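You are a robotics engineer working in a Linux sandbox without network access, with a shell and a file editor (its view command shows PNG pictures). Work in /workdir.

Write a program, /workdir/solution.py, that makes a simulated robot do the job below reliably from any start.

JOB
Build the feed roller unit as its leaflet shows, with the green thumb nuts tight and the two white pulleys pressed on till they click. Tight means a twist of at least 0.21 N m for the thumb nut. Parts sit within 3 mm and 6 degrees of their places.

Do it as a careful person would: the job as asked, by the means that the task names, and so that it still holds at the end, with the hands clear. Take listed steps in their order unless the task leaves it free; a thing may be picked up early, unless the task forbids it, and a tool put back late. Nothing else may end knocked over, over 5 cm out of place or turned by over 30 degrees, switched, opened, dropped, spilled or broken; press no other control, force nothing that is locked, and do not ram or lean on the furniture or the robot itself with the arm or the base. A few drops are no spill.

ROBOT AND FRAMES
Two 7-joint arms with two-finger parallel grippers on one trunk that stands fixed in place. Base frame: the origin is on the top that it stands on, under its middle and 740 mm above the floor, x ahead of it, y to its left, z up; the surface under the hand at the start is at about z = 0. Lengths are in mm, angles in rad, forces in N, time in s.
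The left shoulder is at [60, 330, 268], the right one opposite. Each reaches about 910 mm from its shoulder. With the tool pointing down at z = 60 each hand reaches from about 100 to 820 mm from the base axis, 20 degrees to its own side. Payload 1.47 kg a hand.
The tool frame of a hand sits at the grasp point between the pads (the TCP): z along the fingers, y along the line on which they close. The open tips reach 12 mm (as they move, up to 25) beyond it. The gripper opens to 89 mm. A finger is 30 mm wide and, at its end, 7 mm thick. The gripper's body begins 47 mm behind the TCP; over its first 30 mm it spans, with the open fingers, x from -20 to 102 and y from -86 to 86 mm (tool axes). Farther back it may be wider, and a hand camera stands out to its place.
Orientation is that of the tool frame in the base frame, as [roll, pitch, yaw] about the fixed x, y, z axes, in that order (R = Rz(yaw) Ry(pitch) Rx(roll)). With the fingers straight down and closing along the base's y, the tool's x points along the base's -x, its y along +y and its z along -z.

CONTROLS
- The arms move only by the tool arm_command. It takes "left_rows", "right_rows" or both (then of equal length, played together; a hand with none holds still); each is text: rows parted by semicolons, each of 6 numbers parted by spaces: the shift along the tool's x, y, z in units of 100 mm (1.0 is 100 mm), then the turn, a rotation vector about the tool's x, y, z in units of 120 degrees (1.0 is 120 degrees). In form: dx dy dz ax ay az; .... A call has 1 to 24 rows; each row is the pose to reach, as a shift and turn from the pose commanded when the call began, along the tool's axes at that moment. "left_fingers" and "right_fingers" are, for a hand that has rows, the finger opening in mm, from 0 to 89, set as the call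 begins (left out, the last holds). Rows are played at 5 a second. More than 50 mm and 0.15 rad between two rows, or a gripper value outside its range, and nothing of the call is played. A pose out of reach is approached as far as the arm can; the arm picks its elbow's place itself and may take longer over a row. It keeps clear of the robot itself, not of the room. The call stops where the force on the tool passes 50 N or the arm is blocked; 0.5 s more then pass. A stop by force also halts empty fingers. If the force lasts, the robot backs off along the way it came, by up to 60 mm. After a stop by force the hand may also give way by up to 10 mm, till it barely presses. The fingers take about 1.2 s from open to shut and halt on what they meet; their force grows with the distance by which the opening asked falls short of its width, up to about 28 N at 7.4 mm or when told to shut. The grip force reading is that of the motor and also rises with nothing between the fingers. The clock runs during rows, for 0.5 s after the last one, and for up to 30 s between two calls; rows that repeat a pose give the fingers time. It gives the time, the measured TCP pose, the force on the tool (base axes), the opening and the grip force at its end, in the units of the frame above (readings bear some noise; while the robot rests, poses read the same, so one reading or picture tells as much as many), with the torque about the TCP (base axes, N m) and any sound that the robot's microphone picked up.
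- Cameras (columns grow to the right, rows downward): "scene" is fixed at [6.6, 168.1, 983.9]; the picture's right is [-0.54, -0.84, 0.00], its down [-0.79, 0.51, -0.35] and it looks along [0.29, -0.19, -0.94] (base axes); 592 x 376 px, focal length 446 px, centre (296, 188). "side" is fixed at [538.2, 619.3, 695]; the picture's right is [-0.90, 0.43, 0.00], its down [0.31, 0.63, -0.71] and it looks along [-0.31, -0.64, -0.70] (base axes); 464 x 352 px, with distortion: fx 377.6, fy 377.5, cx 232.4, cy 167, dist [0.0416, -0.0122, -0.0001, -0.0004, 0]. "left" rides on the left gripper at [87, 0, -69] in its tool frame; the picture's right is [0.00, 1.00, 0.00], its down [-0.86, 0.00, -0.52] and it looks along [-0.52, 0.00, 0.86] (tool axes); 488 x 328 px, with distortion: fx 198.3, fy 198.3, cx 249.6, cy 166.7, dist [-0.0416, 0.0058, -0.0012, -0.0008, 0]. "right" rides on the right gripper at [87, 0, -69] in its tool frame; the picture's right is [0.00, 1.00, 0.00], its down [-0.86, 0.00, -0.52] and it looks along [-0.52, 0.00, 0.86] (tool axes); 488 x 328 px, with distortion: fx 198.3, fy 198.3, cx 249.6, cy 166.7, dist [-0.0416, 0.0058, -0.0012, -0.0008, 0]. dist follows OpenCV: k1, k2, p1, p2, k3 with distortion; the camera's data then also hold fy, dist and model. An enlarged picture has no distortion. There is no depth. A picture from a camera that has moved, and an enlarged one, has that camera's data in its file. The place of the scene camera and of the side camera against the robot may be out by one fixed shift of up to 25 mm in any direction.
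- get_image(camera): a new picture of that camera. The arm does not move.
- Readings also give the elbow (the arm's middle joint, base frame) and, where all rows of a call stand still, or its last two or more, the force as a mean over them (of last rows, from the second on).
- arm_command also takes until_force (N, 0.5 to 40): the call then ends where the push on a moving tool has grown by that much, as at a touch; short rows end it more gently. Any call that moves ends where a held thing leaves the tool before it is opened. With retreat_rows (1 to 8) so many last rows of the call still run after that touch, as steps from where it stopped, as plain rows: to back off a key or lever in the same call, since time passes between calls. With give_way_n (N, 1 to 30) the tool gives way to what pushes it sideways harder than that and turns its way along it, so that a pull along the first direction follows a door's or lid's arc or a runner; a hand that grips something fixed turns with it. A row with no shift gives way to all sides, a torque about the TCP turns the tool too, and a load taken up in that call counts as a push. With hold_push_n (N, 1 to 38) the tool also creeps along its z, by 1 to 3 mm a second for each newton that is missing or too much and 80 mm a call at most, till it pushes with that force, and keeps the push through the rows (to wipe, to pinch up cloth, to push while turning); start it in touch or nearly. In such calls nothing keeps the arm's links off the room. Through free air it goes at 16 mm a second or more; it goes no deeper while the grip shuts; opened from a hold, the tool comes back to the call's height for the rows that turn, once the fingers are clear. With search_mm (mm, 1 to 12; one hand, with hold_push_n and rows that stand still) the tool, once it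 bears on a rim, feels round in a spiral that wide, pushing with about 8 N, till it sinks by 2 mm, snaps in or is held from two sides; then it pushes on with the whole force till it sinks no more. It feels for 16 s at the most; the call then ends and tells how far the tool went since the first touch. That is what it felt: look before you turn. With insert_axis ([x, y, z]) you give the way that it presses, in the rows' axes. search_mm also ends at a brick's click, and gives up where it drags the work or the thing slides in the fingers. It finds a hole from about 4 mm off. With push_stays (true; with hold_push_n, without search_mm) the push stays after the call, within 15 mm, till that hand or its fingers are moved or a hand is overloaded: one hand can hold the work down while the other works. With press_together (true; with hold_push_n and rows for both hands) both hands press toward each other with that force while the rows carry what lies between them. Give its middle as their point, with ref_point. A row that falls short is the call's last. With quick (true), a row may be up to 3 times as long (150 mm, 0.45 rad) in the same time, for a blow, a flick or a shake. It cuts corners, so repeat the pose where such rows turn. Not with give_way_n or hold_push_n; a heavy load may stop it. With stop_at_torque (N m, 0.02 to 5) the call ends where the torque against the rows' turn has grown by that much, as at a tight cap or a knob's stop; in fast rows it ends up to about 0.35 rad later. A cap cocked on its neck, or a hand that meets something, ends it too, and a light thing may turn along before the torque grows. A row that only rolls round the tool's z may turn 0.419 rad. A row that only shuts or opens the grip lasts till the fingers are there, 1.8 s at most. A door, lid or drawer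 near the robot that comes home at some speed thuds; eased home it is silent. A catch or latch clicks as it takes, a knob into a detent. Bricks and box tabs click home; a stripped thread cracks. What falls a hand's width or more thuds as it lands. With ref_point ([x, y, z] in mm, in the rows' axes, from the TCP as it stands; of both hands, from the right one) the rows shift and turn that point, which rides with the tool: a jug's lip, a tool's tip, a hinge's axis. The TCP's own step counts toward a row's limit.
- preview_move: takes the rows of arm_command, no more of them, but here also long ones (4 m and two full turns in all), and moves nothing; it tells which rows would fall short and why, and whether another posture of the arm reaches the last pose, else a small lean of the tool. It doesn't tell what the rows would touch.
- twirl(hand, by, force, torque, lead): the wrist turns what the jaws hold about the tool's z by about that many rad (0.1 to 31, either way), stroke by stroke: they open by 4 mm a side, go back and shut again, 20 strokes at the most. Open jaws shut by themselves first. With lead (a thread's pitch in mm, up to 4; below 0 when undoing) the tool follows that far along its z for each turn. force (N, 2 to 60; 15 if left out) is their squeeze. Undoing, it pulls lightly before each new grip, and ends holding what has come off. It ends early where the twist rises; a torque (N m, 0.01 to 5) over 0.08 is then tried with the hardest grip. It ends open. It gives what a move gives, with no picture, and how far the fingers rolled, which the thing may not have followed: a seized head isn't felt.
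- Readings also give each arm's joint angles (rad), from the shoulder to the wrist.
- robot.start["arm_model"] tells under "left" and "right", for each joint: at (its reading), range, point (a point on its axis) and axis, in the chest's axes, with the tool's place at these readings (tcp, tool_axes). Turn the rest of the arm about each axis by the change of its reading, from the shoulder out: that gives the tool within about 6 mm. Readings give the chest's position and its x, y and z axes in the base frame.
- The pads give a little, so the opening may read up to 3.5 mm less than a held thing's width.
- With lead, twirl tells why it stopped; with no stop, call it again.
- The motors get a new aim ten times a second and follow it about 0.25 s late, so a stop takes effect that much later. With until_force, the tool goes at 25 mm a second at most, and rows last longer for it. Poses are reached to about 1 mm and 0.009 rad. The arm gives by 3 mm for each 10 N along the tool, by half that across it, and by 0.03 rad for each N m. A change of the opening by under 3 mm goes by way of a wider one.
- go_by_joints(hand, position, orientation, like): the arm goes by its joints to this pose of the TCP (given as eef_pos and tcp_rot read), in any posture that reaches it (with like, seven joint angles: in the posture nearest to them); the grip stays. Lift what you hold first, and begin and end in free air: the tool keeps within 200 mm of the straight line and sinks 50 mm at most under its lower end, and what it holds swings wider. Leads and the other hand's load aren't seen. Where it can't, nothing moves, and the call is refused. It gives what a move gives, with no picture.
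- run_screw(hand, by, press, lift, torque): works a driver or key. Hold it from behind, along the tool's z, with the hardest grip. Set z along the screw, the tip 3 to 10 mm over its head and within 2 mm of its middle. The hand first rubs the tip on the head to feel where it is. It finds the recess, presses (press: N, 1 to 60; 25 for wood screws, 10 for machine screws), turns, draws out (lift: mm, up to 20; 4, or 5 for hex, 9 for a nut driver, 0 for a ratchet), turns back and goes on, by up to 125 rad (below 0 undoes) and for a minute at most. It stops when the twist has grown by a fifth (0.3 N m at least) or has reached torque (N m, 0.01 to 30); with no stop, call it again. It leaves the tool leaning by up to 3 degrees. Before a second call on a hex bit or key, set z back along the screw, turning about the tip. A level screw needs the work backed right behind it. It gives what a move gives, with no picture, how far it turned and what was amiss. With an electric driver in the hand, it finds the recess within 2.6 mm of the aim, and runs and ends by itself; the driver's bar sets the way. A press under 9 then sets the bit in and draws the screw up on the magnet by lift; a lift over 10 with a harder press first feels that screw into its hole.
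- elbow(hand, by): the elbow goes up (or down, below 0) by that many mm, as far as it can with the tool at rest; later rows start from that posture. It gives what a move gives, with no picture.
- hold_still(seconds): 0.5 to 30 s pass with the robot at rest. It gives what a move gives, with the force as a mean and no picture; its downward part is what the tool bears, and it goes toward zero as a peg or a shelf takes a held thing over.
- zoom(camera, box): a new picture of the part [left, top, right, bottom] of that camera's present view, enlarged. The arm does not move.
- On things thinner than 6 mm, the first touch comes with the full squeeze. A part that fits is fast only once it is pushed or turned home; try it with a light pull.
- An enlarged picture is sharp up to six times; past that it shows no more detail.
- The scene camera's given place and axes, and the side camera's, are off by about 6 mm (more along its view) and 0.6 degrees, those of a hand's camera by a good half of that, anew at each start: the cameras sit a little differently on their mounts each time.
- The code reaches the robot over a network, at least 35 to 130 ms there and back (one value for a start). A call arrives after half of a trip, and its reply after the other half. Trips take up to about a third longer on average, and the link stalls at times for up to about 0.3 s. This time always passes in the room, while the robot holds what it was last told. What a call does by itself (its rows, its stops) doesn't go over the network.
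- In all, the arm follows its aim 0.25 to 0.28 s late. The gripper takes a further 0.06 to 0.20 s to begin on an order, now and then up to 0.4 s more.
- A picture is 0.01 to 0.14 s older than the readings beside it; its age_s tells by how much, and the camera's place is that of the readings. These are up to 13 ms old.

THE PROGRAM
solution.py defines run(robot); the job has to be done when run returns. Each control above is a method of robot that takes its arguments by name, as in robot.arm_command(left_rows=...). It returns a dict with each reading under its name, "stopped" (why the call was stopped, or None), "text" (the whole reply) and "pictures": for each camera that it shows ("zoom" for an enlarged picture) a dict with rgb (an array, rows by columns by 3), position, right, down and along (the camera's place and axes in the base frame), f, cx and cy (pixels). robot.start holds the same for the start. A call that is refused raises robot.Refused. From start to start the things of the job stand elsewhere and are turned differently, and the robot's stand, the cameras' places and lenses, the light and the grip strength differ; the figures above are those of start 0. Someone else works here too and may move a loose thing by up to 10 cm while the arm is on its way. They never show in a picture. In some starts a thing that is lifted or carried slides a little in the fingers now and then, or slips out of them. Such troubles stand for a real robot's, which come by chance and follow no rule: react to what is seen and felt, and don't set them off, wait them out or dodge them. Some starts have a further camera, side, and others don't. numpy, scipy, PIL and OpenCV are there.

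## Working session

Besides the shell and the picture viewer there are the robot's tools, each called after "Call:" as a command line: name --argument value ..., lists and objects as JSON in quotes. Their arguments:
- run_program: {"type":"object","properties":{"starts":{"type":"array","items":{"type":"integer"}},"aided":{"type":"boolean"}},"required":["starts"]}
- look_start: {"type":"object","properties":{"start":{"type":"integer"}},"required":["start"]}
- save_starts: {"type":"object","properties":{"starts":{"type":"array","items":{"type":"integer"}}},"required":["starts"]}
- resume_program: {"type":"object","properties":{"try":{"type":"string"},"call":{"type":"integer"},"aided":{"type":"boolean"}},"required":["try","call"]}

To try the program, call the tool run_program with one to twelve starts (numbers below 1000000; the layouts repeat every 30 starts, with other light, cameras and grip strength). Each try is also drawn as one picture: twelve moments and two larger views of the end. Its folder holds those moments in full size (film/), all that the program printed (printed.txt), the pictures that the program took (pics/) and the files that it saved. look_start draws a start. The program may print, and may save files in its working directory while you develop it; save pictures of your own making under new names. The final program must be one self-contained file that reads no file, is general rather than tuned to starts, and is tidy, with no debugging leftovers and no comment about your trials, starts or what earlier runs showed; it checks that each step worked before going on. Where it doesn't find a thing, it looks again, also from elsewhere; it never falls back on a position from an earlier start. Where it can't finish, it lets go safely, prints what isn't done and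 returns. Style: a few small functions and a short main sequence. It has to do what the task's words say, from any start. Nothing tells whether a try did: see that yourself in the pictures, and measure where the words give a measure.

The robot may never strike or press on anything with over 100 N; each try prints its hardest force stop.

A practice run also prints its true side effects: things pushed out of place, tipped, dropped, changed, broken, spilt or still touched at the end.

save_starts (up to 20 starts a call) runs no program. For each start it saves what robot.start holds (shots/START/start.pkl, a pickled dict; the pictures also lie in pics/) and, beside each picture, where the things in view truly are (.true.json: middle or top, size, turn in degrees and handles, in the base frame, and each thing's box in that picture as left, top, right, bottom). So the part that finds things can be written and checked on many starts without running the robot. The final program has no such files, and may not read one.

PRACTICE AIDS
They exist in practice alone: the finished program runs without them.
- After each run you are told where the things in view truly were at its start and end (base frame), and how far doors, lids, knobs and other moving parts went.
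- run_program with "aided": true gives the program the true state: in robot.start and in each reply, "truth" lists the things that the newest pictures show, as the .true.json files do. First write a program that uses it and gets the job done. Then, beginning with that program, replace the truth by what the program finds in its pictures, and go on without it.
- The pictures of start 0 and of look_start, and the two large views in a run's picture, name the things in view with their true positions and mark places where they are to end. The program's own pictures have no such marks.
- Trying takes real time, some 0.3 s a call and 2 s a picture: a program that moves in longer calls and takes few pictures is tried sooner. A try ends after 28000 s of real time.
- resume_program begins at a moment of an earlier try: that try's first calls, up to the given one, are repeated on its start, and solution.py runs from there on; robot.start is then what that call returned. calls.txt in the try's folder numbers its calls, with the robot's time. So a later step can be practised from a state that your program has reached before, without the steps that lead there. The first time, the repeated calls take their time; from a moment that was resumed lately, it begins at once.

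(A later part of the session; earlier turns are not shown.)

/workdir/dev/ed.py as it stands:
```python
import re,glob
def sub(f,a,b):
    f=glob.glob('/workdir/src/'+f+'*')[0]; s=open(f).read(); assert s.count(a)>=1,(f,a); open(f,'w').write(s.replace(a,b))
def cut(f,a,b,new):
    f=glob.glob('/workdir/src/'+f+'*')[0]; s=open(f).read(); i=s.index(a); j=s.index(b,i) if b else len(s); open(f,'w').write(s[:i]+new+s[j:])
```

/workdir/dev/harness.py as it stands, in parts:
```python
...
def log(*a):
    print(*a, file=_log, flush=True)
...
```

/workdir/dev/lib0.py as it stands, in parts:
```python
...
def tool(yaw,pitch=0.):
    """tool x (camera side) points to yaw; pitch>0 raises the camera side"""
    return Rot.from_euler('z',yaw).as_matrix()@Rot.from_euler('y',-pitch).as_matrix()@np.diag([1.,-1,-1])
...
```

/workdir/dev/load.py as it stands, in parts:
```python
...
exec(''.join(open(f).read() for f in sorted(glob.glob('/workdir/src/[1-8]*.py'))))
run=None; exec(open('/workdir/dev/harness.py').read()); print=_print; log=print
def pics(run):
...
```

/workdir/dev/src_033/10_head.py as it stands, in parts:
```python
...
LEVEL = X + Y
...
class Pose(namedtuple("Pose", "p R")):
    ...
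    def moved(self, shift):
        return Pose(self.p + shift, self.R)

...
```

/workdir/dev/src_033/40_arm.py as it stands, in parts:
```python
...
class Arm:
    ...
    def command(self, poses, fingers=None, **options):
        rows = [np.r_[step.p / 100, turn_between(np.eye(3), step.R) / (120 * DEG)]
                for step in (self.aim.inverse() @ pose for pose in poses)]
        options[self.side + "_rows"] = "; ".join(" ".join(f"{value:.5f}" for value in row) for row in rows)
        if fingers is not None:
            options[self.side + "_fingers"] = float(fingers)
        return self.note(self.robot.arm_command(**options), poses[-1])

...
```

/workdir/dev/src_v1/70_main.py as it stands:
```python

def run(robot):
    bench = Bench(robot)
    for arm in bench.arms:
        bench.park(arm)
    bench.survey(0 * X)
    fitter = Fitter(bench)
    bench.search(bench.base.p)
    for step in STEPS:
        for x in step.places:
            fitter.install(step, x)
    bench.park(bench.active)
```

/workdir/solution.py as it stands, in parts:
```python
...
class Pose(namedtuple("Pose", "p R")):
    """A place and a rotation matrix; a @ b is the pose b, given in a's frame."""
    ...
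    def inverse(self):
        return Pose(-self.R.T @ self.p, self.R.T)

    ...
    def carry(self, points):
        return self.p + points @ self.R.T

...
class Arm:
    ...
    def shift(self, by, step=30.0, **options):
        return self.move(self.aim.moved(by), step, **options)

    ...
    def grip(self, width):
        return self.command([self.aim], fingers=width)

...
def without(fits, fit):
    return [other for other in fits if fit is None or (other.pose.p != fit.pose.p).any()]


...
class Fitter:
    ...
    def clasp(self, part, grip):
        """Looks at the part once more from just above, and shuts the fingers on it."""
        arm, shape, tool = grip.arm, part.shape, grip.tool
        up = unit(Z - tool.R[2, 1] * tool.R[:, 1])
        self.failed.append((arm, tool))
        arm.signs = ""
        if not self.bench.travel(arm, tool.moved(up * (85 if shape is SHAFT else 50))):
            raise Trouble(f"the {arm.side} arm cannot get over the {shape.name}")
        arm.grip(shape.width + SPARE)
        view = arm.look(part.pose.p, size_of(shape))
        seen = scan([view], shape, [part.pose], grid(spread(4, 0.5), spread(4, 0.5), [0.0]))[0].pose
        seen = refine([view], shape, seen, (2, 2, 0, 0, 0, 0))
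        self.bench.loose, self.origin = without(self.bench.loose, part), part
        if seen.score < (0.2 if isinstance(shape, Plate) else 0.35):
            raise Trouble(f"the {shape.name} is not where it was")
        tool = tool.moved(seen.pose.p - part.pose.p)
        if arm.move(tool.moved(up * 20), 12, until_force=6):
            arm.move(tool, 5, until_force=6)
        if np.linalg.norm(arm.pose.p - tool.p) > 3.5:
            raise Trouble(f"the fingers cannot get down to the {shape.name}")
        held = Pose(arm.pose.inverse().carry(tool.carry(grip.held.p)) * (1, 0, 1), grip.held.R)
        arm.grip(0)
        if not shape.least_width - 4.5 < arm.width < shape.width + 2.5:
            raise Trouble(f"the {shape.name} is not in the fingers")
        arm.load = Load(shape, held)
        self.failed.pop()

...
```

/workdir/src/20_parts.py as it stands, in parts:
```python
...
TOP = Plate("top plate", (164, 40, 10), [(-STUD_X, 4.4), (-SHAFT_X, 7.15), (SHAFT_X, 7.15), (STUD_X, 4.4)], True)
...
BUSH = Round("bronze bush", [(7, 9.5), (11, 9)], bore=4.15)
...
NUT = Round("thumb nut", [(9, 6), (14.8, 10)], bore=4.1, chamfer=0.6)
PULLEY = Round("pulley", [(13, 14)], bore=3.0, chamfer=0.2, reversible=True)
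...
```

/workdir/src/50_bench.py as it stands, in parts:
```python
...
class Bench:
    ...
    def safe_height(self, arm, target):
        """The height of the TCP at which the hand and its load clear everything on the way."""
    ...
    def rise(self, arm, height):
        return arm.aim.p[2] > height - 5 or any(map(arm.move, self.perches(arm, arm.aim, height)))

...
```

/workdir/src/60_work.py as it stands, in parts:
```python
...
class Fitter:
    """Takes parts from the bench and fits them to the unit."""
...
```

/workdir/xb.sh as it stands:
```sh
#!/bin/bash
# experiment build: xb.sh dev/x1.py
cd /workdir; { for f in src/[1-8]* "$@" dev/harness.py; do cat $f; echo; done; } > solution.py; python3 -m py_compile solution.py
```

```bash
cd /workdir; python3 - <<'E'
import sys; sys.path.insert(0,'/workdir/dev')
from ed import *
sub('60','''        self.bench.loose, self.origin = without(self.bench.loose, part), part
''','''        self.bench.loose, self.origin = without(self.bench.loose, part), part._replace(pose=tool @ grip.held)
''')
sub('60','''        held = Pose(arm.pose.inverse().carry(tool.carry(grip.held.p)) * (1, 0, 1), grip.held.R)
''','''        if abs(grip.pitch) > 110:  # only a corner of each pad gets to the part, so they go on till they touch
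            arm.shift(3 * (tool.axis - up), 1.5, until_force=3)
        held = Pose(arm.pose.inverse().carry(tool.carry(grip.held.p)) * (1, 0, 1), grip.held.R)
''')
E
cat > fb.sh <<'E'
#!/bin/bash
# final build
cd /workdir; for f in src/[1-8]*; do cat $f; [ $f = src/70_main.py ] || echo; done > solution.py; python3 -m py_compile solution.py; awk 'length>120' solution.py; wc -l solution.py
E
chmod +x fb.sh; ./fb.sh; tail -15 solution.py; python3 -m pyflakes solution.py 2>&1 | head; cp solution.py dev/final_035.py
```

```text
1685 solution.py
        with suppress(Trouble):
            self.bench.park(self.bench.active or self.bench.arms[0])



def run(robot):
    bench = Bench(robot)
    fitter = Fitter(bench)
    try:
        bench.take_stock()
        for step, x in ORDER:
            fitter.install(step, x)
    except Stuck as reason:
        print(f"Given up: {reason}. Not fitted:", ", ".join(step.shape.name for step, _ in ORDER[len(bench.done):]))
    fitter.withdraw()
python3.13: No module named pyflakes
```

Call:
run_program --starts '[93,94,95,96,98,99,103,105,111,112,117,118]'

```text
start 93: the program ran to its end; ended at 1903 s after 853 calls; force stops 0; side effects: none; picture: runs/035_start93/film.png
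truly, at the start (base frame, mm): bronze bush middle [79.0, 77.0, 9.0], turned -96.0 degrees; roller shaft middle [331.0, 252.0, 75.0], turned 90.0 degrees; feed roller middle [244.0, 473.0, 11.0], turned 54.0 degrees; feed roller middle [115.0, 156.0, 11.0], turned -66.0 degrees; short sleeve middle [312.0, 466.0, 15.0], turned 45.0 degrees; long pillar middle [331.0, 364.0, 52.0], turned 90.0 degrees; bronze bush middle [120.0, 82.0, 9.0], turned 7.0 degrees; bronze bush middle [385.0, -106.0, 11.0], turned 90.0 degrees; roller shaft middle [353.0, -28.0, 75.0], turned 86.0 degrees; feed roller middle [297.0, -100.0, 19.0], turned 56.0 degrees; feed roller middle [266.0, 129.0, 15.0], turned -79.0 degrees; short sleeve middle [-11.0, 171.0, 15.0], turned -78.0 degrees; long pillar middle [346.0, -139.0, 52.0], turned 86.0 degrees; bronze bush middle [262.0, -191.0, 9.0], turned -99.0 degrees; top plate middle [320.0, 108.0, 5.0], turned -76.0 degrees; thumb nut middle [220.0, 404.0, 15.0], turned 177.0 degrees
truly, at the end (base frame, mm): bronze bush middle [211.0, 93.0, 16.0], turned 148.0 degrees; roller shaft middle [211.0, 127.0, 73.0], turned 149.0 degrees; feed roller middle [211.0, 93.0, 36.0], turned -158.0 degrees; feed roller middle [211.0, 127.0, 88.0], turned -24.0 degrees; short sleeve middle [211.0, 93.0, 62.0], turned -46.0 degrees; long pillar middle [211.0, 44.0, 60.0], turned -37.0 degrees; bronze bush middle [211.0, 127.0, 16.0], turned -50.0 degrees; bronze bush middle [211.0, 93.0, 114.0], turned 177.0 degrees; roller shaft middle [211.0, 93.0, 73.0], turned -3.0 degrees; feed roller middle [211.0, 127.0, 36.0], turned -15.0 degrees; feed roller middle [211.0, 93.0, 88.0], turned 35.0 degrees; short sleeve middle [211.0, 127.0, 62.0], turned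 -99.0 degrees; long pillar middle [211.0, 176.0, 60.0], turned 152.0 degrees; bronze bush middle [211.0, 127.0, 114.0], turned 109.0 degrees; top plate middle [211.0, 110.0, 109.0], turned -90.0 degrees; thumb nut middle [211.0, 44.0, 122.0], turned -120.0 degrees
the bronze bush is not where it was

start 94: the program ran to its end; ended at 1617 s after 804 calls; force stops 0; side effects: none; picture: runs/035_start94/film.png
truly, at the start (base frame, mm): bronze bush middle [154.0, -169.0, 9.0], turned -100.0 degrees; roller shaft middle [333.0, -39.0, 75.0], turned 93.0 degrees; feed roller middle [216.0, 84.0, 19.0], turned 44.0 degrees; feed roller middle [471.0, 118.0, 11.0], turned 148.0 degrees; short sleeve middle [117.0, 149.0, 15.0], turned 167.0 degrees; long pillar middle [327.0, 72.0, 52.0], turned 93.0 degrees; bronze bush middle [421.0, -22.0, 9.0], turned 72.0 degrees; bronze bush middle [367.0, -383.0, 17.0], turned -160.0 degrees; roller shaft middle [382.0, -332.0, 75.0], turned 90.0 degrees; feed roller middle [262.0, -402.0, 19.0], turned -173.0 degrees; feed roller middle [433.0, -344.0, 11.0], turned -117.0 degrees; short sleeve middle [135.0, -439.0, 15.0], turned 66.0 degrees; long pillar middle [382.0, -444.0, 52.0], turned 90.0 degrees; bronze bush middle [116.0, -107.0, 9.0], turned -34.0 degrees; top plate middle [393.0, -179.0, 5.0], turned -88.0 degrees; thumb nut middle [340.0, 0.0, 16.0], turned -33.0 degrees
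truly, at the end (base frame, mm): bronze bush middle [262.0, -207.0, 114.0], turned 100.0 degrees; roller shaft middle [262.0, -207.0, 73.0], turned -14.0 degrees; feed roller middle [261.0, -172.0, 36.0], turned -20.0 degrees; feed roller middle [262.0, -206.0, 36.0], turned 92.0 degrees; short sleeve middle [262.0, -173.0, 62.0], turned -51.0 degrees; long pillar middle [262.0, -124.0, 60.0], turned 87.0 degrees; bronze bush middle [262.0, -207.0, 16.0], turned 7.0 degrees; bronze bush middle [261.0, -173.0, 16.0], turned 1.0 degrees; roller shaft middle [262.0, -173.0, 73.0], turned 96.0 degrees; feed roller middle [262.0, -207.0, 88.0], turned -59.0 degrees; feed roller middle [262.0, -173.0, 88.0], turned -24.0 degrees; short sleeve middle [262.0, -207.0, 62.0], turned -115.0 degrees; long pillar middle [262.0, -256.0, 60.0], turned -83.0 degrees; bronze bush middle [262.0, -173.0, 114.0], turned 17.0 degrees; top plate middle [262.0, -190.0, 109.0], turned -90.0 degrees; thumb nut middle [262.0, -124.0, 122.0], turned -165.0 degrees
the thumb nut slipped out of the fingers
the thumb nut is not on the unit

start 95: the program ran to its end; ended at 1607 s after 772 calls; force stops 0; side effects: none; picture: runs/035_start95/film.png
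truly, at the start (base frame, mm): bronze bush middle [72.0, 586.0, 9.0], turned -154.0 degrees; roller shaft middle [381.0, 552.0, 75.0], turned 90.0 degrees; feed roller middle [57.0, 448.0, 11.0], turned 127.0 degrees; feed roller middle [433.0, 622.0, 11.0], turned 53.0 degrees; short sleeve middle [350.0, 327.0, 15.0], turned -92.0 degrees; long pillar middle [381.0, 664.0, 52.0], turned 90.0 degrees; bronze bush middle [266.0, 615.0, 17.0], turned -5.0 degrees; bronze bush middle [439.0, 273.0, 9.0], turned -124.0 degrees; roller shaft middle [378.0, 264.0, 75.0], turned 85.0 degrees; feed roller middle [434.0, 355.0, 11.0], turned -159.0 degrees; feed roller middle [157.0, 440.0, 11.0], turned 6.0 degrees; short sleeve middle [515.0, 94.0, 15.0], turned 19.0 degrees; long pillar middle [369.0, 152.0, 52.0], turned 85.0 degrees; bronze bush middle [176.0, 99.0, 9.0], turned 33.0 degrees; top plate middle [366.0, 426.0, 5.0], turned -91.0 degrees; thumb nut middle [279.0, 693.0, 9.0], turned 71.0 degrees
truly, at the end (base frame, mm): bronze bush middle [261.0, 393.0, 16.0], turned -51.0 degrees; roller shaft middle [262.0, 427.0, 73.0], turned 67.0 degrees; feed roller middle [261.0, 393.0, 88.0], turned -50.0 degrees; feed roller middle [261.0, 393.0, 36.0], turned 159.0 degrees; short sleeve middle [261.0, 427.0, 62.0], turned -47.0 degrees; long pillar middle [262.0, 476.0, 60.0], turned 133.0 degrees; bronze bush middle [261.0, 427.0, 16.0], turned -46.0 degrees; bronze bush middle [262.0, 393.0, 114.0], turned 63.0 degrees; roller shaft middle [261.0, 393.0, 73.0], turned 166.0 degrees; feed roller middle [262.0, 427.0, 36.0], turned -154.0 degrees; feed roller middle [262.0, 427.0, 88.0], turned -55.0 degrees; short sleeve middle [261.0, 393.0, 62.0],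 turned -169.0 degrees; long pillar middle [261.0, 344.0, 60.0], turned 175.0 degrees; bronze bush middle [262.0, 427.0, 114.0], turned 105.0 degrees; top plate middle [262.0, 410.0, 109.0], turned 90.0 degrees; thumb nut middle [261.0, 344.0, 122.0], turned 147.0 degrees

start 96: the program ran to its end; ended at 1594 s after 816 calls; force stops 0; side effects: none; picture: runs/035_start96/film.png
truly, at the start (base frame, mm): bronze bush middle [438.0, -7.0, 9.0], turned -23.0 degrees; roller shaft middle [381.0, 52.0, 75.0], turned 90.0 degrees; feed roller middle [171.0, 228.0, 11.0], turned 69.0 degrees; feed roller middle [87.0, 188.0, 11.0], turned -172.0 degrees; short sleeve middle [432.0, -159.0, 15.0], turned -76.0 degrees; long pillar middle [381.0, 164.0, 52.0], turned 90.0 degrees; bronze bush middle [332.0, -84.0, 9.0], turned 124.0 degrees; bronze bush middle [149.0, -108.0, 9.0], turned 130.0 degrees; roller shaft middle [382.0, -232.0, 75.0], turned 90.0 degrees; feed roller middle [303.0, -278.0, 19.0], turned -176.0 degrees; feed roller middle [447.0, -302.0, 11.0], turned 144.0 degrees; short sleeve middle [149.0, -401.0, 15.0], turned -73.0 degrees; long pillar middle [382.0, -344.0, 52.0], turned 90.0 degrees; bronze bush middle [126.0, -209.0, 9.0], turned 2.0 degrees; top plate middle [382.0, -90.0, 5.0], turned -90.0 degrees; thumb nut middle [113.0, 72.0, 8.0], turned 43.0 degrees
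truly, at the end (base frame, mm): bronze bush middle [261.0, -107.0, 16.0], turned 54.0 degrees; roller shaft middle [262.0, -73.0, 73.0], turned 10.0 degrees; feed roller middle [261.0, -107.0, 88.0], turned 11.0 degrees; feed roller middle [261.0, -73.0, 88.0], turned -159.0 degrees; short sleeve middle [261.0, -74.0, 62.0], turned -71.0 degrees; long pillar middle [262.0, -24.0, 60.0], turned 24.0 degrees; bronze bush middle [262.0, -73.0, 114.0], turned -140.0 degrees; bronze bush middle [261.0, -73.0, 16.0], turned -7.0 degrees; roller shaft middle [262.0, -107.0, 73.0], turned 103.0 degrees; feed roller middle [261.0, -74.0, 36.0], turned -161.0 degrees; feed roller middle [261.0, -107.0, 36.0], turned -127.0 degrees; short sleeve middle [262.0, -107.0, 62.0], turned 46.0 degrees; long pillar middle [261.0, -156.0, 60.0], turned 84.0 degrees; bronze bush middle [262.0, -107.0, 114.0], turned 63.0 degrees; top plate middle [261.0, -90.0, 109.0], turned -90.0 degrees; thumb nut middle [262.0, -24.0, 122.0], turned 44.0 degrees

start 98: the program ran to its end; ended at 1697 s after 882 calls; force stops 0; side effects: none; picture: runs/035_start98/film.png
truly, at the start (base frame, mm): bronze bush middle [95.0, 232.0, 9.0], turned 78.0 degrees; roller shaft middle [381.0, 152.0, 75.0], turned 90.0 degrees; feed roller middle [98.0, 35.0, 11.0], turned -67.0 degrees; feed roller middle [403.0, 340.0, 11.0], turned -128.0 degrees; short sleeve middle [388.0, 98.0, 9.0], turned 17.0 degrees; long pillar middle [381.0, 264.0, 52.0], turned 90.0 degrees; bronze bush middle [371.0, 216.0, 17.0], turned -25.0 degrees; bronze bush middle [321.0, -263.0, 11.0], turned 1.0 degrees; roller shaft middle [372.0, -117.0, 75.0], turned 91.0 degrees; feed roller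 middle [432.0, -160.0, 11.0], turned 12.0 degrees; feed roller middle [123.0, -196.0, 11.0], turned -177.0 degrees; short sleeve middle [364.0, -50.0, 15.0], turned 1.0 degrees; long pillar middle [375.0, -229.0, 52.0], turned 91.0 degrees; bronze bush middle [249.0, -184.0, 17.0], turned 153.0 degrees; top plate middle [426.0, 8.0, 5.0], turned -91.0 degrees; thumb nut middle [487.0, 312.0, 8.0], turned -146.0 degrees
truly, at the end (base frame, mm): bronze bush middle [261.0, 27.0, 114.0], turned 173.0 degrees; roller shaft middle [261.0, 27.0, 73.0], turned -48.0 degrees; feed roller middle [261.0, -7.0, 36.0], turned -174.0 degrees; feed roller middle [261.0, 27.0, 36.0], turned 57.0 degrees; short sleeve middle [261.0, -7.0, 62.0], turned 75.0 degrees; long pillar middle [261.0, -56.0, 60.0], turned 73.0 degrees; bronze bush middle [261.0, -7.0, 16.0], turned 7.0 degrees; bronze bush middle [261.0, -7.0, 114.0], turned -136.0 degrees; roller shaft middle [261.0, -7.0, 73.0], turned 98.0 degrees; feed roller middle [261.0, 27.0, 88.0], turned 90.0 degrees; feed roller middle [261.0, -7.0, 88.0], turned 74.0 degrees; short sleeve middle [261.0, 27.0, 62.0], turned -129.0 degrees; long pillar middle [261.0, 76.0, 60.0], turned 109.0 degrees; bronze bush middle [261.0, 27.0, 16.0], turned -21.0 degrees; top plate middle [261.0, 10.0, 109.0], turned -90.0 degrees; thumb nut middle [261.0, 76.0, 122.0], turned 135.0 degrees

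start 99: the program ran to its end; ended at 1688 s after 821 calls; force stops 0; side effects: none; picture: runs/035_start99/film.png
truly, at the start (base frame, mm): bronze bush middle [221.0, 438.0, 17.0], turned -45.0 degrees; roller shaft middle [328.0, 316.0, 75.0], turned 92.0 degrees; feed roller middle [343.0, 491.0, 11.0], turned 127.0 degrees; feed roller middle [53.0, 430.0, 11.0], turned -91.0 degrees; short sleeve middle [368.0, 228.0, 15.0], turned 116.0 degrees; long pillar middle [325.0, 428.0, 52.0], turned 92.0 degrees; bronze bush middle [113.0, 155.0, 9.0], turned 27.0 degrees; bronze bush middle [275.0, 266.0, 10.0], turned -118.0 degrees; roller shaft middle [266.0, 30.0, 75.0], turned 99.0 degrees; feed roller middle [295.0, 128.0, 21.0], turned 124.0 degrees; feed roller middle [430.0, -114.0, 11.0], turned 164.0 degrees; short sleeve middle [360.0, 114.0, 15.0], turned 75.0 degrees; long pillar middle [283.0, -81.0, 52.0], turned 99.0 degrees; bronze bush middle [60.0, 84.0, 9.0], turned -132.0 degrees; top plate middle [309.0, 172.0, 5.0], turned -88.0 degrees; thumb nut middle [42.0, 202.0, 8.0], turned -28.0 degrees
truly, at the end (base frame, mm): bronze bush middle [212.0, 178.0, 114.0], turned 154.0 degrees; roller shaft middle [212.0, 143.0, 73.0], turned -95.0 degrees; feed roller middle [212.0, 177.0, 88.0], turned -36.0 degrees; feed roller middle [211.0, 144.0, 88.0], turned -113.0 degrees; short sleeve middle [211.0, 144.0, 62.0], turned 40.0 degrees; long pillar middle [212.0, 94.0, 60.0], turned -58.0 degrees; bronze bush middle [211.0, 144.0, 16.0], turned 153.0 degrees; bronze bush middle [212.0, 143.0, 114.0], turned -34.0 degrees; roller shaft middle [212.0, 177.0, 73.0], turned 148.0 degrees; feed roller middle [212.0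, 177.0, 36.0], turned -151.0 degrees; feed roller middle [211.0, 144.0, 36.0], turned -115.0 degrees; short sleeve middle [212.0, 177.0, 62.0], turned 126.0 degrees; long pillar middle [212.0, 226.0, 60.0], turned 93.0 degrees; top plate middle [211.0, 160.0, 109.0], turned -90.0 degrees; thumb nut middle [212.0, 94.0, 122.0], turned -64.0 degrees; toothed pulley middle [212.0, 143.0, 131.0], turned -134.0 degrees
the short sleeve is not where it was

start 103: the program ran to its end; ended at 1834 s after 919 calls; force stops 0; side effects: none; picture: runs/035_start103/film.png
truly, at the start (base frame, mm): bronze bush middle [443.0, 529.0, 9.0], turned 69.0 degrees; roller shaft middle [382.0, 652.0, 75.0], turned 90.0 degrees; feed roller middle [92.0, 782.0, 11.0], turned -95.0 degrees; feed roller middle [231.0, 753.0, 19.0], turned -93.0 degrees; short sleeve middle [442.0, 727.0, 15.0], turned -107.0 degrees; long pillar middle [382.0, 764.0, 52.0], turned 90.0 degrees; bronze bush middle [338.0, 840.0, 9.0], turned 56.0 degrees; bronze bush middle [147.0, 571.0, 9.0], turned 80.0 degrees; roller shaft middle [356.0, 362.0, 75.0], turned 85.0 degrees; feed roller middle [299.0, 298.0, 19.0], turned 53.0 degrees; feed roller middle [196.0, 161.0, 11.0], turned -49.0 degrees; short sleeve middle [171.0, 457.0, 15.0], turned 100.0 degrees; long pillar middle [346.0, 250.0, 52.0], turned 85.0 degrees; bronze bush middle [385.0, 300.0, 11.0], turned -94.0 degrees; top plate middle [392.0, 535.0, 5.0], turned -90.0 degrees; thumb nut middle [123.0, 632.0, 8.0], turned 147.0 degrees
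truly, at the end (base frame, mm): bronze bush middle [262.0, 527.0, 114.0], turned -19.0 degrees; roller shaft middle [262.0, 493.0, 73.0], turned 52.0 degrees; feed roller middle [261.0, 527.0, 88.0], turned -41.0 degrees; feed roller middle [261.0, 527.0, 36.0], turned -64.0 degrees; short sleeve middle [261.0, 527.0, 62.0], turned 173.0 degrees; long pillar middle [262.0, 576.0, 60.0], turned 120.0 degrees; bronze bush middle [261.0, 527.0, 16.0], turned -154.0 degrees; bronze bush middle [261.0, 493.0, 16.0], turned -40.0 degrees; roller shaft middle [261.0, 527.0, 73.0], turned -138.0 degrees; feed roller middle [261.0, 493.0, 36.0], turned 139.0 degrees; feed roller middle [262.0, 493.0, 88.0], turned 135.0 degrees; short sleeve middle [261.0, 493.0, 62.0], turned -122.0 degrees; long pillar middle [261.0, 444.0, 60.0], turned -162.0 degrees; bronze bush middle [262.0, 493.0, 114.0], turned -24.0 degrees; top plate middle [262.0, 510.0, 109.0], turned -90.0 degrees; thumb nut middle [261.0, 576.0, 122.0], turned 129.0 degrees
the bronze bush slipped out of the fingers
the bronze bush is not on the unit

start 105: the program ran to its end; ended at 1651 s after 813 calls; force stops 0; side effects: none; picture: runs/035_start105/film.png
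truly, at the start (base frame, mm): bronze bush middle [338.0, 81.0, 9.0], turned -146.0 degrees; roller shaft middle [382.0, 152.0, 75.0], turned 90.0 degrees; feed roller middle [501.0, 241.0, 11.0], turned -62.0 degrees; feed roller middle [157.0, 87.0, 11.0], turned 55.0 degrees; short sleeve middle [163.0, 240.0, 9.0], turned 95.0 degrees; long pillar middle [382.0, 264.0, 52.0], turned 90.0 degrees; bronze bush middle [325.0, 267.0, 17.0], turned -39.0 degrees; bronze bush middle [362.0, -83.0, 9.0], turned -86.0 degrees; roller shaft middle [382.0, -132.0, 75.0], turned 90.0 degrees; feed roller middle [159.0, -83.0, 11.0], turned 179.0 degrees; feed roller middle [148.0, -165.0, 11.0], turned -146.0 degrees; short sleeve middle [335.0, -24.0, 15.0], turned 115.0 degrees; long pillar middle [382.0, -244.0, 52.0], turned 90.0 degrees; bronze bush middle [103.0, -223.0, 9.0], turned 156.0 degrees; top plate middle [409.0, 23.0, 5.0], turned -107.0 degrees; thumb nut middle [265.0, 357.0, 8.0], turned -128.0 degrees
truly, at the end (base frame, mm): bronze bush middle [261.0, -7.0, 16.0], turned 127.0 degrees; roller shaft middle [262.0, -7.0, 73.0], turned -1.0 degrees; feed roller middle [262.0, 27.0, 88.0], turned 112.0 degrees; feed roller middle [262.0, 27.0, 36.0], turned 58.0 degrees; short sleeve middle [262.0, -7.0, 62.0], turned -41.0 degrees; long pillar middle [261.0, 77.0, 60.0], turned -15.0 degrees; bronze bush middle [261.0, 27.0, 16.0], turned -170.0 degrees; bronze bush middle [262.0, 28.0, 114.0], turned -78.0 degrees; roller shaft middle [262.0, 27.0, 73.0], turned 49.0 degrees; feed roller middle [261.0, -7.0, 36.0], turned 128.0 degrees; feed roller middle [262.0, -7.0, 88.0], turned 88.0 degrees; short sleeve middle [262.0, 27.0, 62.0], turned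 -36.0 degrees; long pillar middle [262.0, -56.0, 60.0], turned 0.0 degrees; bronze bush middle [262.0, -6.0, 114.0], turned -141.0 degrees; top plate middle [262.0, 10.0, 109.0], turned 90.0 degrees; thumb nut middle [262.0, -56.0, 122.0], turned 176.0 degrees
the bronze bush is not in the fingers

start 111: the program ran to its end; ended at 1676 s after 821 calls; force stops 0; side effects: none; picture: runs/035_start111/film.png
truly, at the start (base frame, mm): bronze bush middle [123.0, 64.0, 9.0], turned 0.0 degrees; roller shaft middle [381.0, 152.0, 75.0], turned 90.0 degrees; feed roller middle [76.0, 210.0, 11.0], turned 178.0 degrees; feed roller middle [439.0, 93.0, 11.0], turned -11.0 degrees; short sleeve middle [100.0, 121.0, 15.0], turned 114.0 degrees; long pillar middle [381.0, 264.0, 52.0], turned 90.0 degrees; bronze bush middle [400.0, 57.0, 10.0], turned -79.0 degrees; bronze bush middle [319.0, -252.0, 17.0], turned -92.0 degrees; roller shaft middle [379.0, -172.0, 75.0], turned 87.0 degrees; feed roller middle [451.0, -42.0, 11.0], turned 89.0 degrees; feed roller middle [113.0, -224.0, 11.0], turned 118.0 degrees; short sleeve middle [164.0, 41.0, 15.0], turned 138.0 degrees; long pillar middle [372.0, -283.0, 52.0], turned 87.0 degrees; bronze bush middle [125.0, -142.0, 9.0], turned -154.0 degrees; top plate middle [362.0, -27.0, 5.0], turned -91.0 degrees; thumb nut middle [349.0, 211.0, 16.0], turned 34.0 degrees
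truly, at the end (base frame, mm): bronze bush middle [261.0, -7.0, 16.0], turned -67.0 degrees; roller shaft middle [261.0, -7.0, 73.0], turned -77.0 degrees; feed roller middle [261.0, -7.0, 88.0], turned 140.0 degrees; feed roller middle [261.0, 27.0, 36.0], turned 23.0 degrees; short sleeve middle [261.0, 28.0, 62.0], turned 73.0 degrees; long pillar middle [261.0, 76.0, 60.0], turned 60.0 degrees; bronze bush middle [261.0, -7.0, 114.0], turned 63.0 degrees; bronze bush middle [261.0, 27.0, 16.0], turned -111.0 degrees; roller shaft middle [261.0, 27.0, 73.0], turned 46.0 degrees; feed roller middle [261.0, -7.0, 36.0], turned 178.0 degrees; feed roller middle [261.0, 28.0, 88.0], turned 31.0 degrees; short sleeve middle [261.0, -7.0, 62.0], turned 37.0 degrees; long pillar middle [261.0, -56.0, 60.0], turned 57.0 degrees; bronze bush middle [261.0, 27.0, 114.0], turned 165.0 degrees; top plate middle [261.0, 10.0, 109.0], turned -90.0 degrees; thumb nut middle [261.0, 76.0, 122.0], turned 97.0 degrees
the short sleeve is not where it was

start 112: the program ran to its end; ended at 1487 s after 728 calls; force stops 0; side effects: none; picture: runs/035_start112/film.png
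truly, at the start (base frame, mm): bronze bush middle [179.0, 35.0, 9.0], turned -169.0 degrees; roller shaft middle [381.0, 152.0, 75.0], turned 90.0 degrees; feed roller middle [157.0, 86.0, 11.0], turned -95.0 degrees; feed roller middle [491.0, 357.0, 11.0], turned 85.0 degrees; short sleeve middle [112.0, 22.0, 15.0], turned 147.0 degrees; long pillar middle [381.0, 264.0, 52.0], turned 90.0 degrees; bronze bush middle [343.0, 334.0, 9.0], turned 175.0 degrees; bronze bush middle [120.0, -52.0, 9.0], turned -144.0 degrees; roller shaft middle [382.0, -132.0, 75.0], turned 90.0 degrees; feed roller middle [446.0, -281.0, 11.0], turned -63.0 degrees; feed roller middle [89.0, -153.0, 11.0], turned -18.0 degrees; short sleeve middle [184.0, -305.0, 15.0], turned -159.0 degrees; long pillar middle [382.0, -244.0, 52.0], turned 90.0 degrees; bronze bush middle [263.0, -135.0, 17.0], turned 26.0 degrees; top plate middle [69.0, 141.0, 5.0], turned 115.0 degrees; thumb nut middle [417.0, 15.0, 8.0], turned 71.0 degrees
truly, at the end (base frame, mm): bronze bush middle [262.0, -7.0, 114.0], turned 108.0 degrees; roller shaft middle [262.0, 27.0, 73.0], turned 9.0 degrees; feed roller middle [262.0, -7.0, 36.0], turned 152.0 degrees; feed roller middle [262.0, 27.0, 36.0], turned -114.0 degrees; short sleeve middle [262.0, 27.0, 62.0], turned 32.0 degrees; long pillar middle [262.0, 76.0, 60.0], turned 14.0 degrees; bronze bush middle [262.0, -7.0, 16.0], turned 14.0 degrees; bronze bush middle [262.0, 27.0, 114.0], turned -20.0 degrees; roller shaft middle [262.0, -7.0, 73.0], turned 122.0 degrees; feed roller middle [262.0, 27.0, 88.0], turned 78.0 degrees; feed roller middle [262.0, -7.0, 88.0], turned -74.0 degrees; short sleeve middle [262.0, -7.0, 62.0], turned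 137.0 degrees; long pillar middle [262.0, -56.0, 60.0], turned 23.0 degrees; bronze bush middle [262.0, 27.0, 16.0], turned 127.0 degrees; top plate middle [262.0, 10.0, 109.0], turned -90.0 degrees; thumb nut middle [262.0, -56.0, 122.0], turned 57.0 degrees

start 117: the program ran to its end; ended at 2695 s after 1333 calls; force stops 0; side effects: none; picture: runs/035_start117/film.png
truly, at the start (base frame, mm): bronze bush middle [553.0, 26.0, 9.0], turned 158.0 degrees; roller shaft middle [382.0, -48.0, 75.0], turned 90.0 degrees; feed roller middle [170.0, -287.0, 11.0], turned -177.0 degrees; feed roller middle [438.0, -73.0, 11.0], turned 6.0 degrees; short sleeve middle [116.0, 117.0, 15.0], turned 80.0 degrees; long pillar middle [381.0, 64.0, 52.0], turned 90.0 degrees; bronze bush middle [141.0, -11.0, 9.0], turned -119.0 degrees; bronze bush middle [326.0, -351.0, 17.0], turned -62.0 degrees; roller shaft middle [410.0, -349.0, 75.0], turned 93.0 degrees; feed roller middle [114.0, -430.0, 11.0], turned 152.0 degrees; feed roller middle [442.0, -137.0, 11.0], turned -177.0 degrees; short sleeve middle [350.0, -151.0, 25.0], turned -130.0 degrees; long pillar middle [415.0, -460.0, 52.0], turned 93.0 degrees; bronze bush middle [247.0, -408.0, 17.0], turned 134.0 degrees; top plate middle [367.0, -187.0, 5.0], turned -81.0 degrees; thumb nut middle [346.0, 127.0, 8.0], turned -88.0 degrees
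truly, at the end (base frame, mm): bronze bush middle [262.0, -207.0, 114.0], turned -42.0 degrees; roller shaft middle [261.0, -207.0, 73.0], turned -157.0 degrees; feed roller middle [261.0, -207.0, 88.0], turned -123.0 degrees; feed roller middle [262.0, -173.0, 36.0], turned -62.0 degrees; short sleeve middle [262.0, -173.0, 62.0], turned 42.0 degrees; long pillar middle [261.0, -124.0, 60.0], turned 48.0 degrees; bronze bush middle [262.0, -173.0, 16.0], turned -68.0 degrees; roller shaft middle [262.0, -173.0, 73.0], turned 171.0 degrees; feed roller middle [262.0, -173.0, 88.0], turned 134.0 degrees; feed roller middle [261.0, -206.0, 36.0], turned -120.0 degrees; short sleeve middle [261.0, -207.0, 62.0], turned 57.0 degrees; long pillar middle [262.0, -256.0, 60.0], turned 39.0 degrees; bronze bush middle [262.0, -173.0, 114.0], turned -165.0 degrees; top plate middle [262.0, -190.0, 109.0], turned -90.0 degrees; thumb nut middle [262.0, -124.0, 122.0], turned 5.0 degrees; toothed pulley middle [262.0, -173.0, 131.0], turned -179.0 degrees
the short sleeve slipped out of the fingers
the short sleeve is not on the unit
the short sleeve slipped out of the fingers
the feed roller slipped out of the fingers
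the bronze bush slipped out of the fingers
the bronze bush slipped out of the fingers
the bronze bush is not on the unit
the bronze bush slipped out of the fingers
the bronze bush is not on the unit
the bronze bush slipped out of the fingers

start 118: the program ran to its end; ended at 1819 s after 877 calls; force stops 0; side effects: none; picture: runs/035_start118/film.png
truly, at the start (base frame, mm): bronze bush middle [343.0, 264.0, 9.0], turned -35.0 degrees; roller shaft middle [381.0, 52.0, 75.0], turned 90.0 degrees; feed roller middle [151.0, 262.0, 11.0], turned -109.0 degrees; feed roller middle [452.0, 158.0, 11.0], turned -168.0 degrees; short sleeve middle [205.0, 233.0, 15.0], turned -43.0 degrees; long pillar middle [381.0, 164.0, 52.0], turned 90.0 degrees; bronze bush middle [527.0, 166.0, 9.0], turned -133.0 degrees; bronze bush middle [262.0, -308.0, 17.0], turned 25.0 degrees; roller shaft middle [366.0, -230.0, 75.0], turned 88.0 degrees; feed roller middle [134.0, -5.0, 11.0], turned -52.0 degrees; feed roller middle [183.0, -66.0, 11.0], turned -57.0 degrees; short sleeve middle [490.0, -402.0, 15.0], turned 52.0 degrees; long pillar middle [362.0, -342.0, 52.0], turned 88.0 degrees; bronze bush middle [172.0, -295.0, 17.0], turned -144.0 degrees; top plate middle [358.0, -95.0, 5.0], turned -94.0 degrees; thumb nut middle [143.0, 205.0, 8.0], turned -49.0 degrees
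truly, at the end (base frame, mm): bronze bush middle [262.0, -73.0, 16.0], turned -41.0 degrees; roller shaft middle [262.0, -107.0, 73.0], turned 41.0 degrees; feed roller middle [262.0, -107.0, 88.0], turned 87.0 degrees; feed roller middle [262.0, -73.0, 88.0], turned 150.0 degrees; short sleeve middle [262.0, -107.0, 62.0], turned 95.0 degrees; long pillar middle [262.0, -156.0, 60.0], turned 158.0 degrees; bronze bush middle [262.0, -73.0, 114.0], turned -45.0 degrees; bronze bush middle [262.0, -107.0, 16.0], turned -75.0 degrees; roller shaft middle [262.0, -73.0, 73.0], turned 22.0 degrees; feed roller middle [262.0, -73.0, 36.0], turned 15.0 degrees; feed roller middle [262.0, -107.0, 36.0], turned -145.0 degrees; short sleeve middle [262.0, -73.0, 62.0], turned 45.0 degrees; long pillar middle [262.0, -24.0, 60.0], turned 166.0 degrees; bronze bush middle [262.0, -107.0, 114.0], turned -106.0 degrees; top plate middle [262.0, -90.0, 109.0], turned -90.0 degrees; thumb nut middle [262.0, -24.0, 122.0], turned 122.0 degrees
the feed roller is not where it was
```

```bash
cd /workdir; ls runs/035_start117 runs/035_start117/film; ls runs/035_start117/pics | tail -4; grep -i "twirl" runs/035_start117/calls.txt | cut -c1-250; tail -12 runs/035_start117/calls.txt | cut -c1-220; du -sh runs/035_start117; df -h . | tail -1
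```

```text
runs/035_start117:
calls.txt
film
film.png
pics
printed.txt
solution.py

runs/035_start117/film:
00_0s.png
01_49s.png
02_124s.png
03_220s.png
04_343s.png
05_655s.png
06_815s.png
07_1127s.png
08_1388s.png
09_1808s.png
10_2486s.png
11_2695s.png
989_zoom.json
989_zoom.png
995_zoom.json
995_zoom.png
825 1497.6 s twirl
826 1560.4 s twirl
827 1621.0 s twirl
828 1655.9 s twirl
880 1808.5 s twirl
882 1870.0 s twirl
883 1915.5 s twirl
1318 2679.9 s arm_command
1319 2681.6 s arm_command
1320 2683.0 s arm_command
1321 2684.2 s arm_command
1322 2685.9 s go_by_joints
1323 2686.0 s zoom
1324 2686.1 s zoom
1325 2689.3 s go_by_joints
1326 2689.4 s zoom
1327 2689.6 s zoom
1328 2691.2 s arm_command
1329 2695.0 s go_by_joints
72M	runs/035_start117
/dev/vda        252G  2.9G   79G   4% /
```

View /workdir/runs/035_start117/film.png

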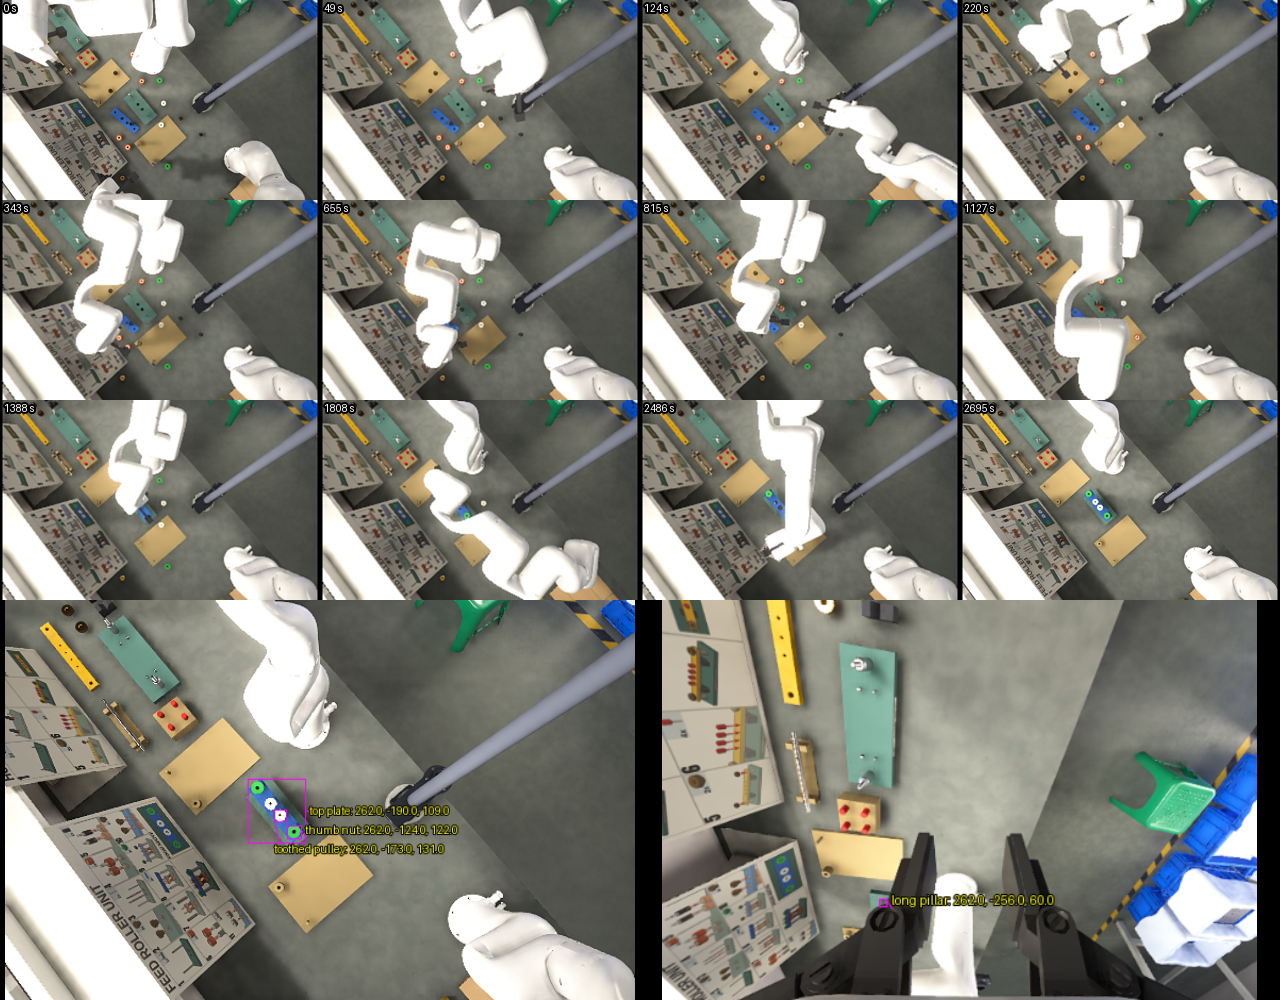

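```bash
cd /workdir; cat > dev/ends.py <<'E'
import sys,glob,cv2,numpy as np
ims=[]
for d in sorted(glob.glob(f'/workdir/runs/{sys.argv[1]}_*'),key=lambda d:int(d.split('start')[-1])):
    F=sorted(glob.glob(d+'/pics/*_zoom.png'),key=lambda f:int(f.split('/')[-1].split('_')[0]))
    im=cv2.resize(cv2.imread(F[-1]),None,fx=.75,fy=.75,interpolation=cv2.INTER_AREA)[:244]; cv2.putText(im,d.split('start')[-1],(4,18),0,.6,(0,255,255),2); ims.append(np.pad(im,((0,244-len(im)),(0,366-im.shape[1]),(0,0))))
ims+=[ims[0]*0]*(-len(ims)%4)
cv2.imwrite(f'/workdir/v/ends{sys.argv[1]}.png',np.vstack([np.hstack(ims[k:k+4]) for k in range(0,len(ims),4)]))
E
python3 dev/ends.py 035
```

```text
(no output)
```

View /workdir/v/ends035.png

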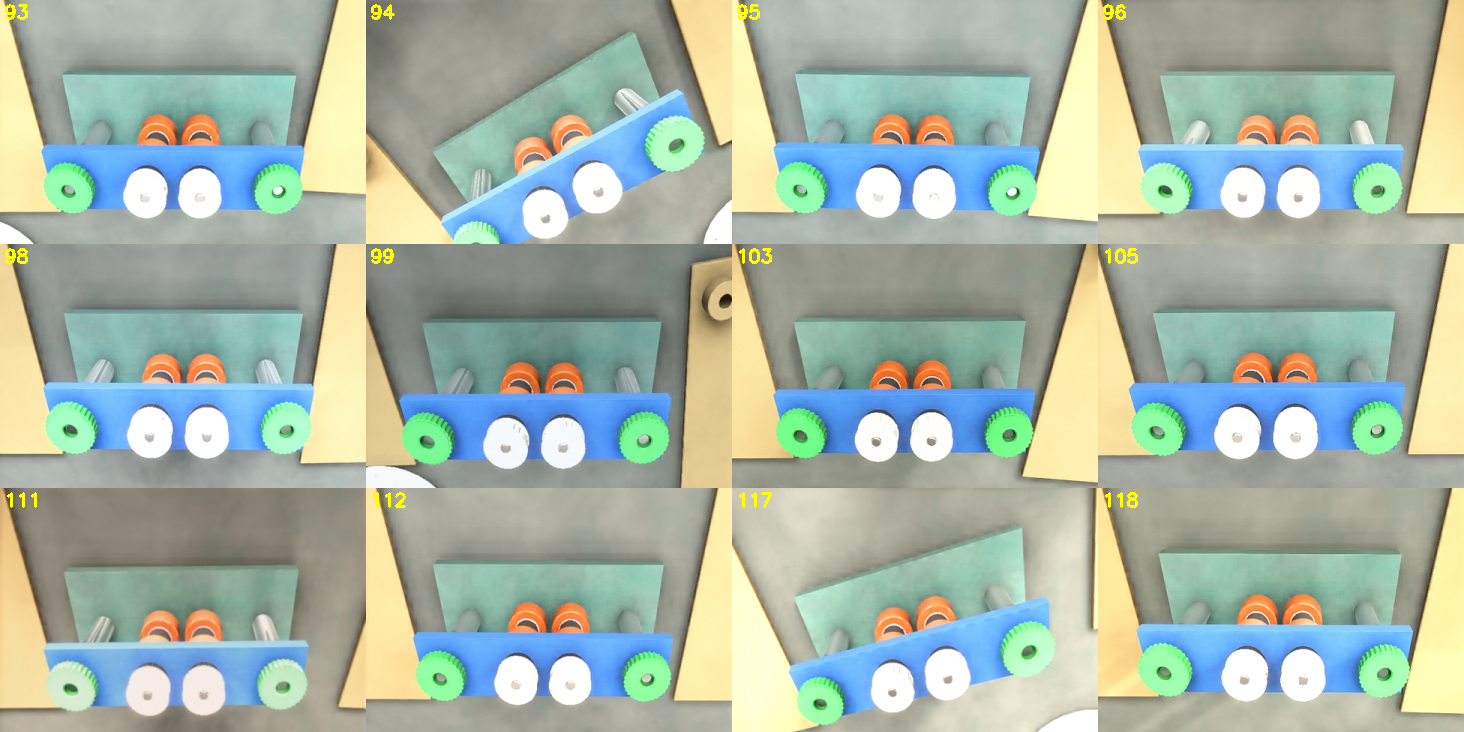

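```bash
cd /workdir; sed -i '1{/^$/d}' src/70_main.py; head -3 src/70_main.py; cat > dev/x_any.py <<'E'

# ---- practice only: drops parts on the way, to exercise the recovery
_PRACTICE = True; _rng = np.random.default_rng(); _P = 0.3
_bring = Fitter.bring
def _dropping(self, arm, seats, over, most_drop):
    shape = arm.load.shape
    if over != 35 and shape is not TOP and _rng.random() < _P * (1.4 if shape in (NUT, BUSH, PULLEY) else 0.8):
        share = _rng.choice([0, _rng.uniform(0.2, 1), _rng.uniform(0.7, 1)])
        way = (seats[0].p - arm.aim.p) * LEVEL * share
        if share: self.bench.rise(arm, self.bench.safe_height(arm, arm.aim.moved(way)))
        else: arm.shift(Z * _rng.uniform(10, 160))
        if share: arm.shift(way * .8)
        log('SAID injected drop', shape.name, round(share, 2), arm.aim.p.round())
        arm.command([arm.aim.moved(way * k * .07) for k in (1, 2, 3)], fingers=shape.width + 12); arm.grip(0)
    return _bring(self, arm, seats, over, most_drop)
Fitter.bring = _dropping
E
cat >> dev/harness.py <<'E'
    if '_PRACTICE' in globals(): raise RuntimeError('practice build, not for delivery')
E
./xb.sh dev/x_any.py
```

```text
def run(robot):
    bench = Bench(robot)
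```

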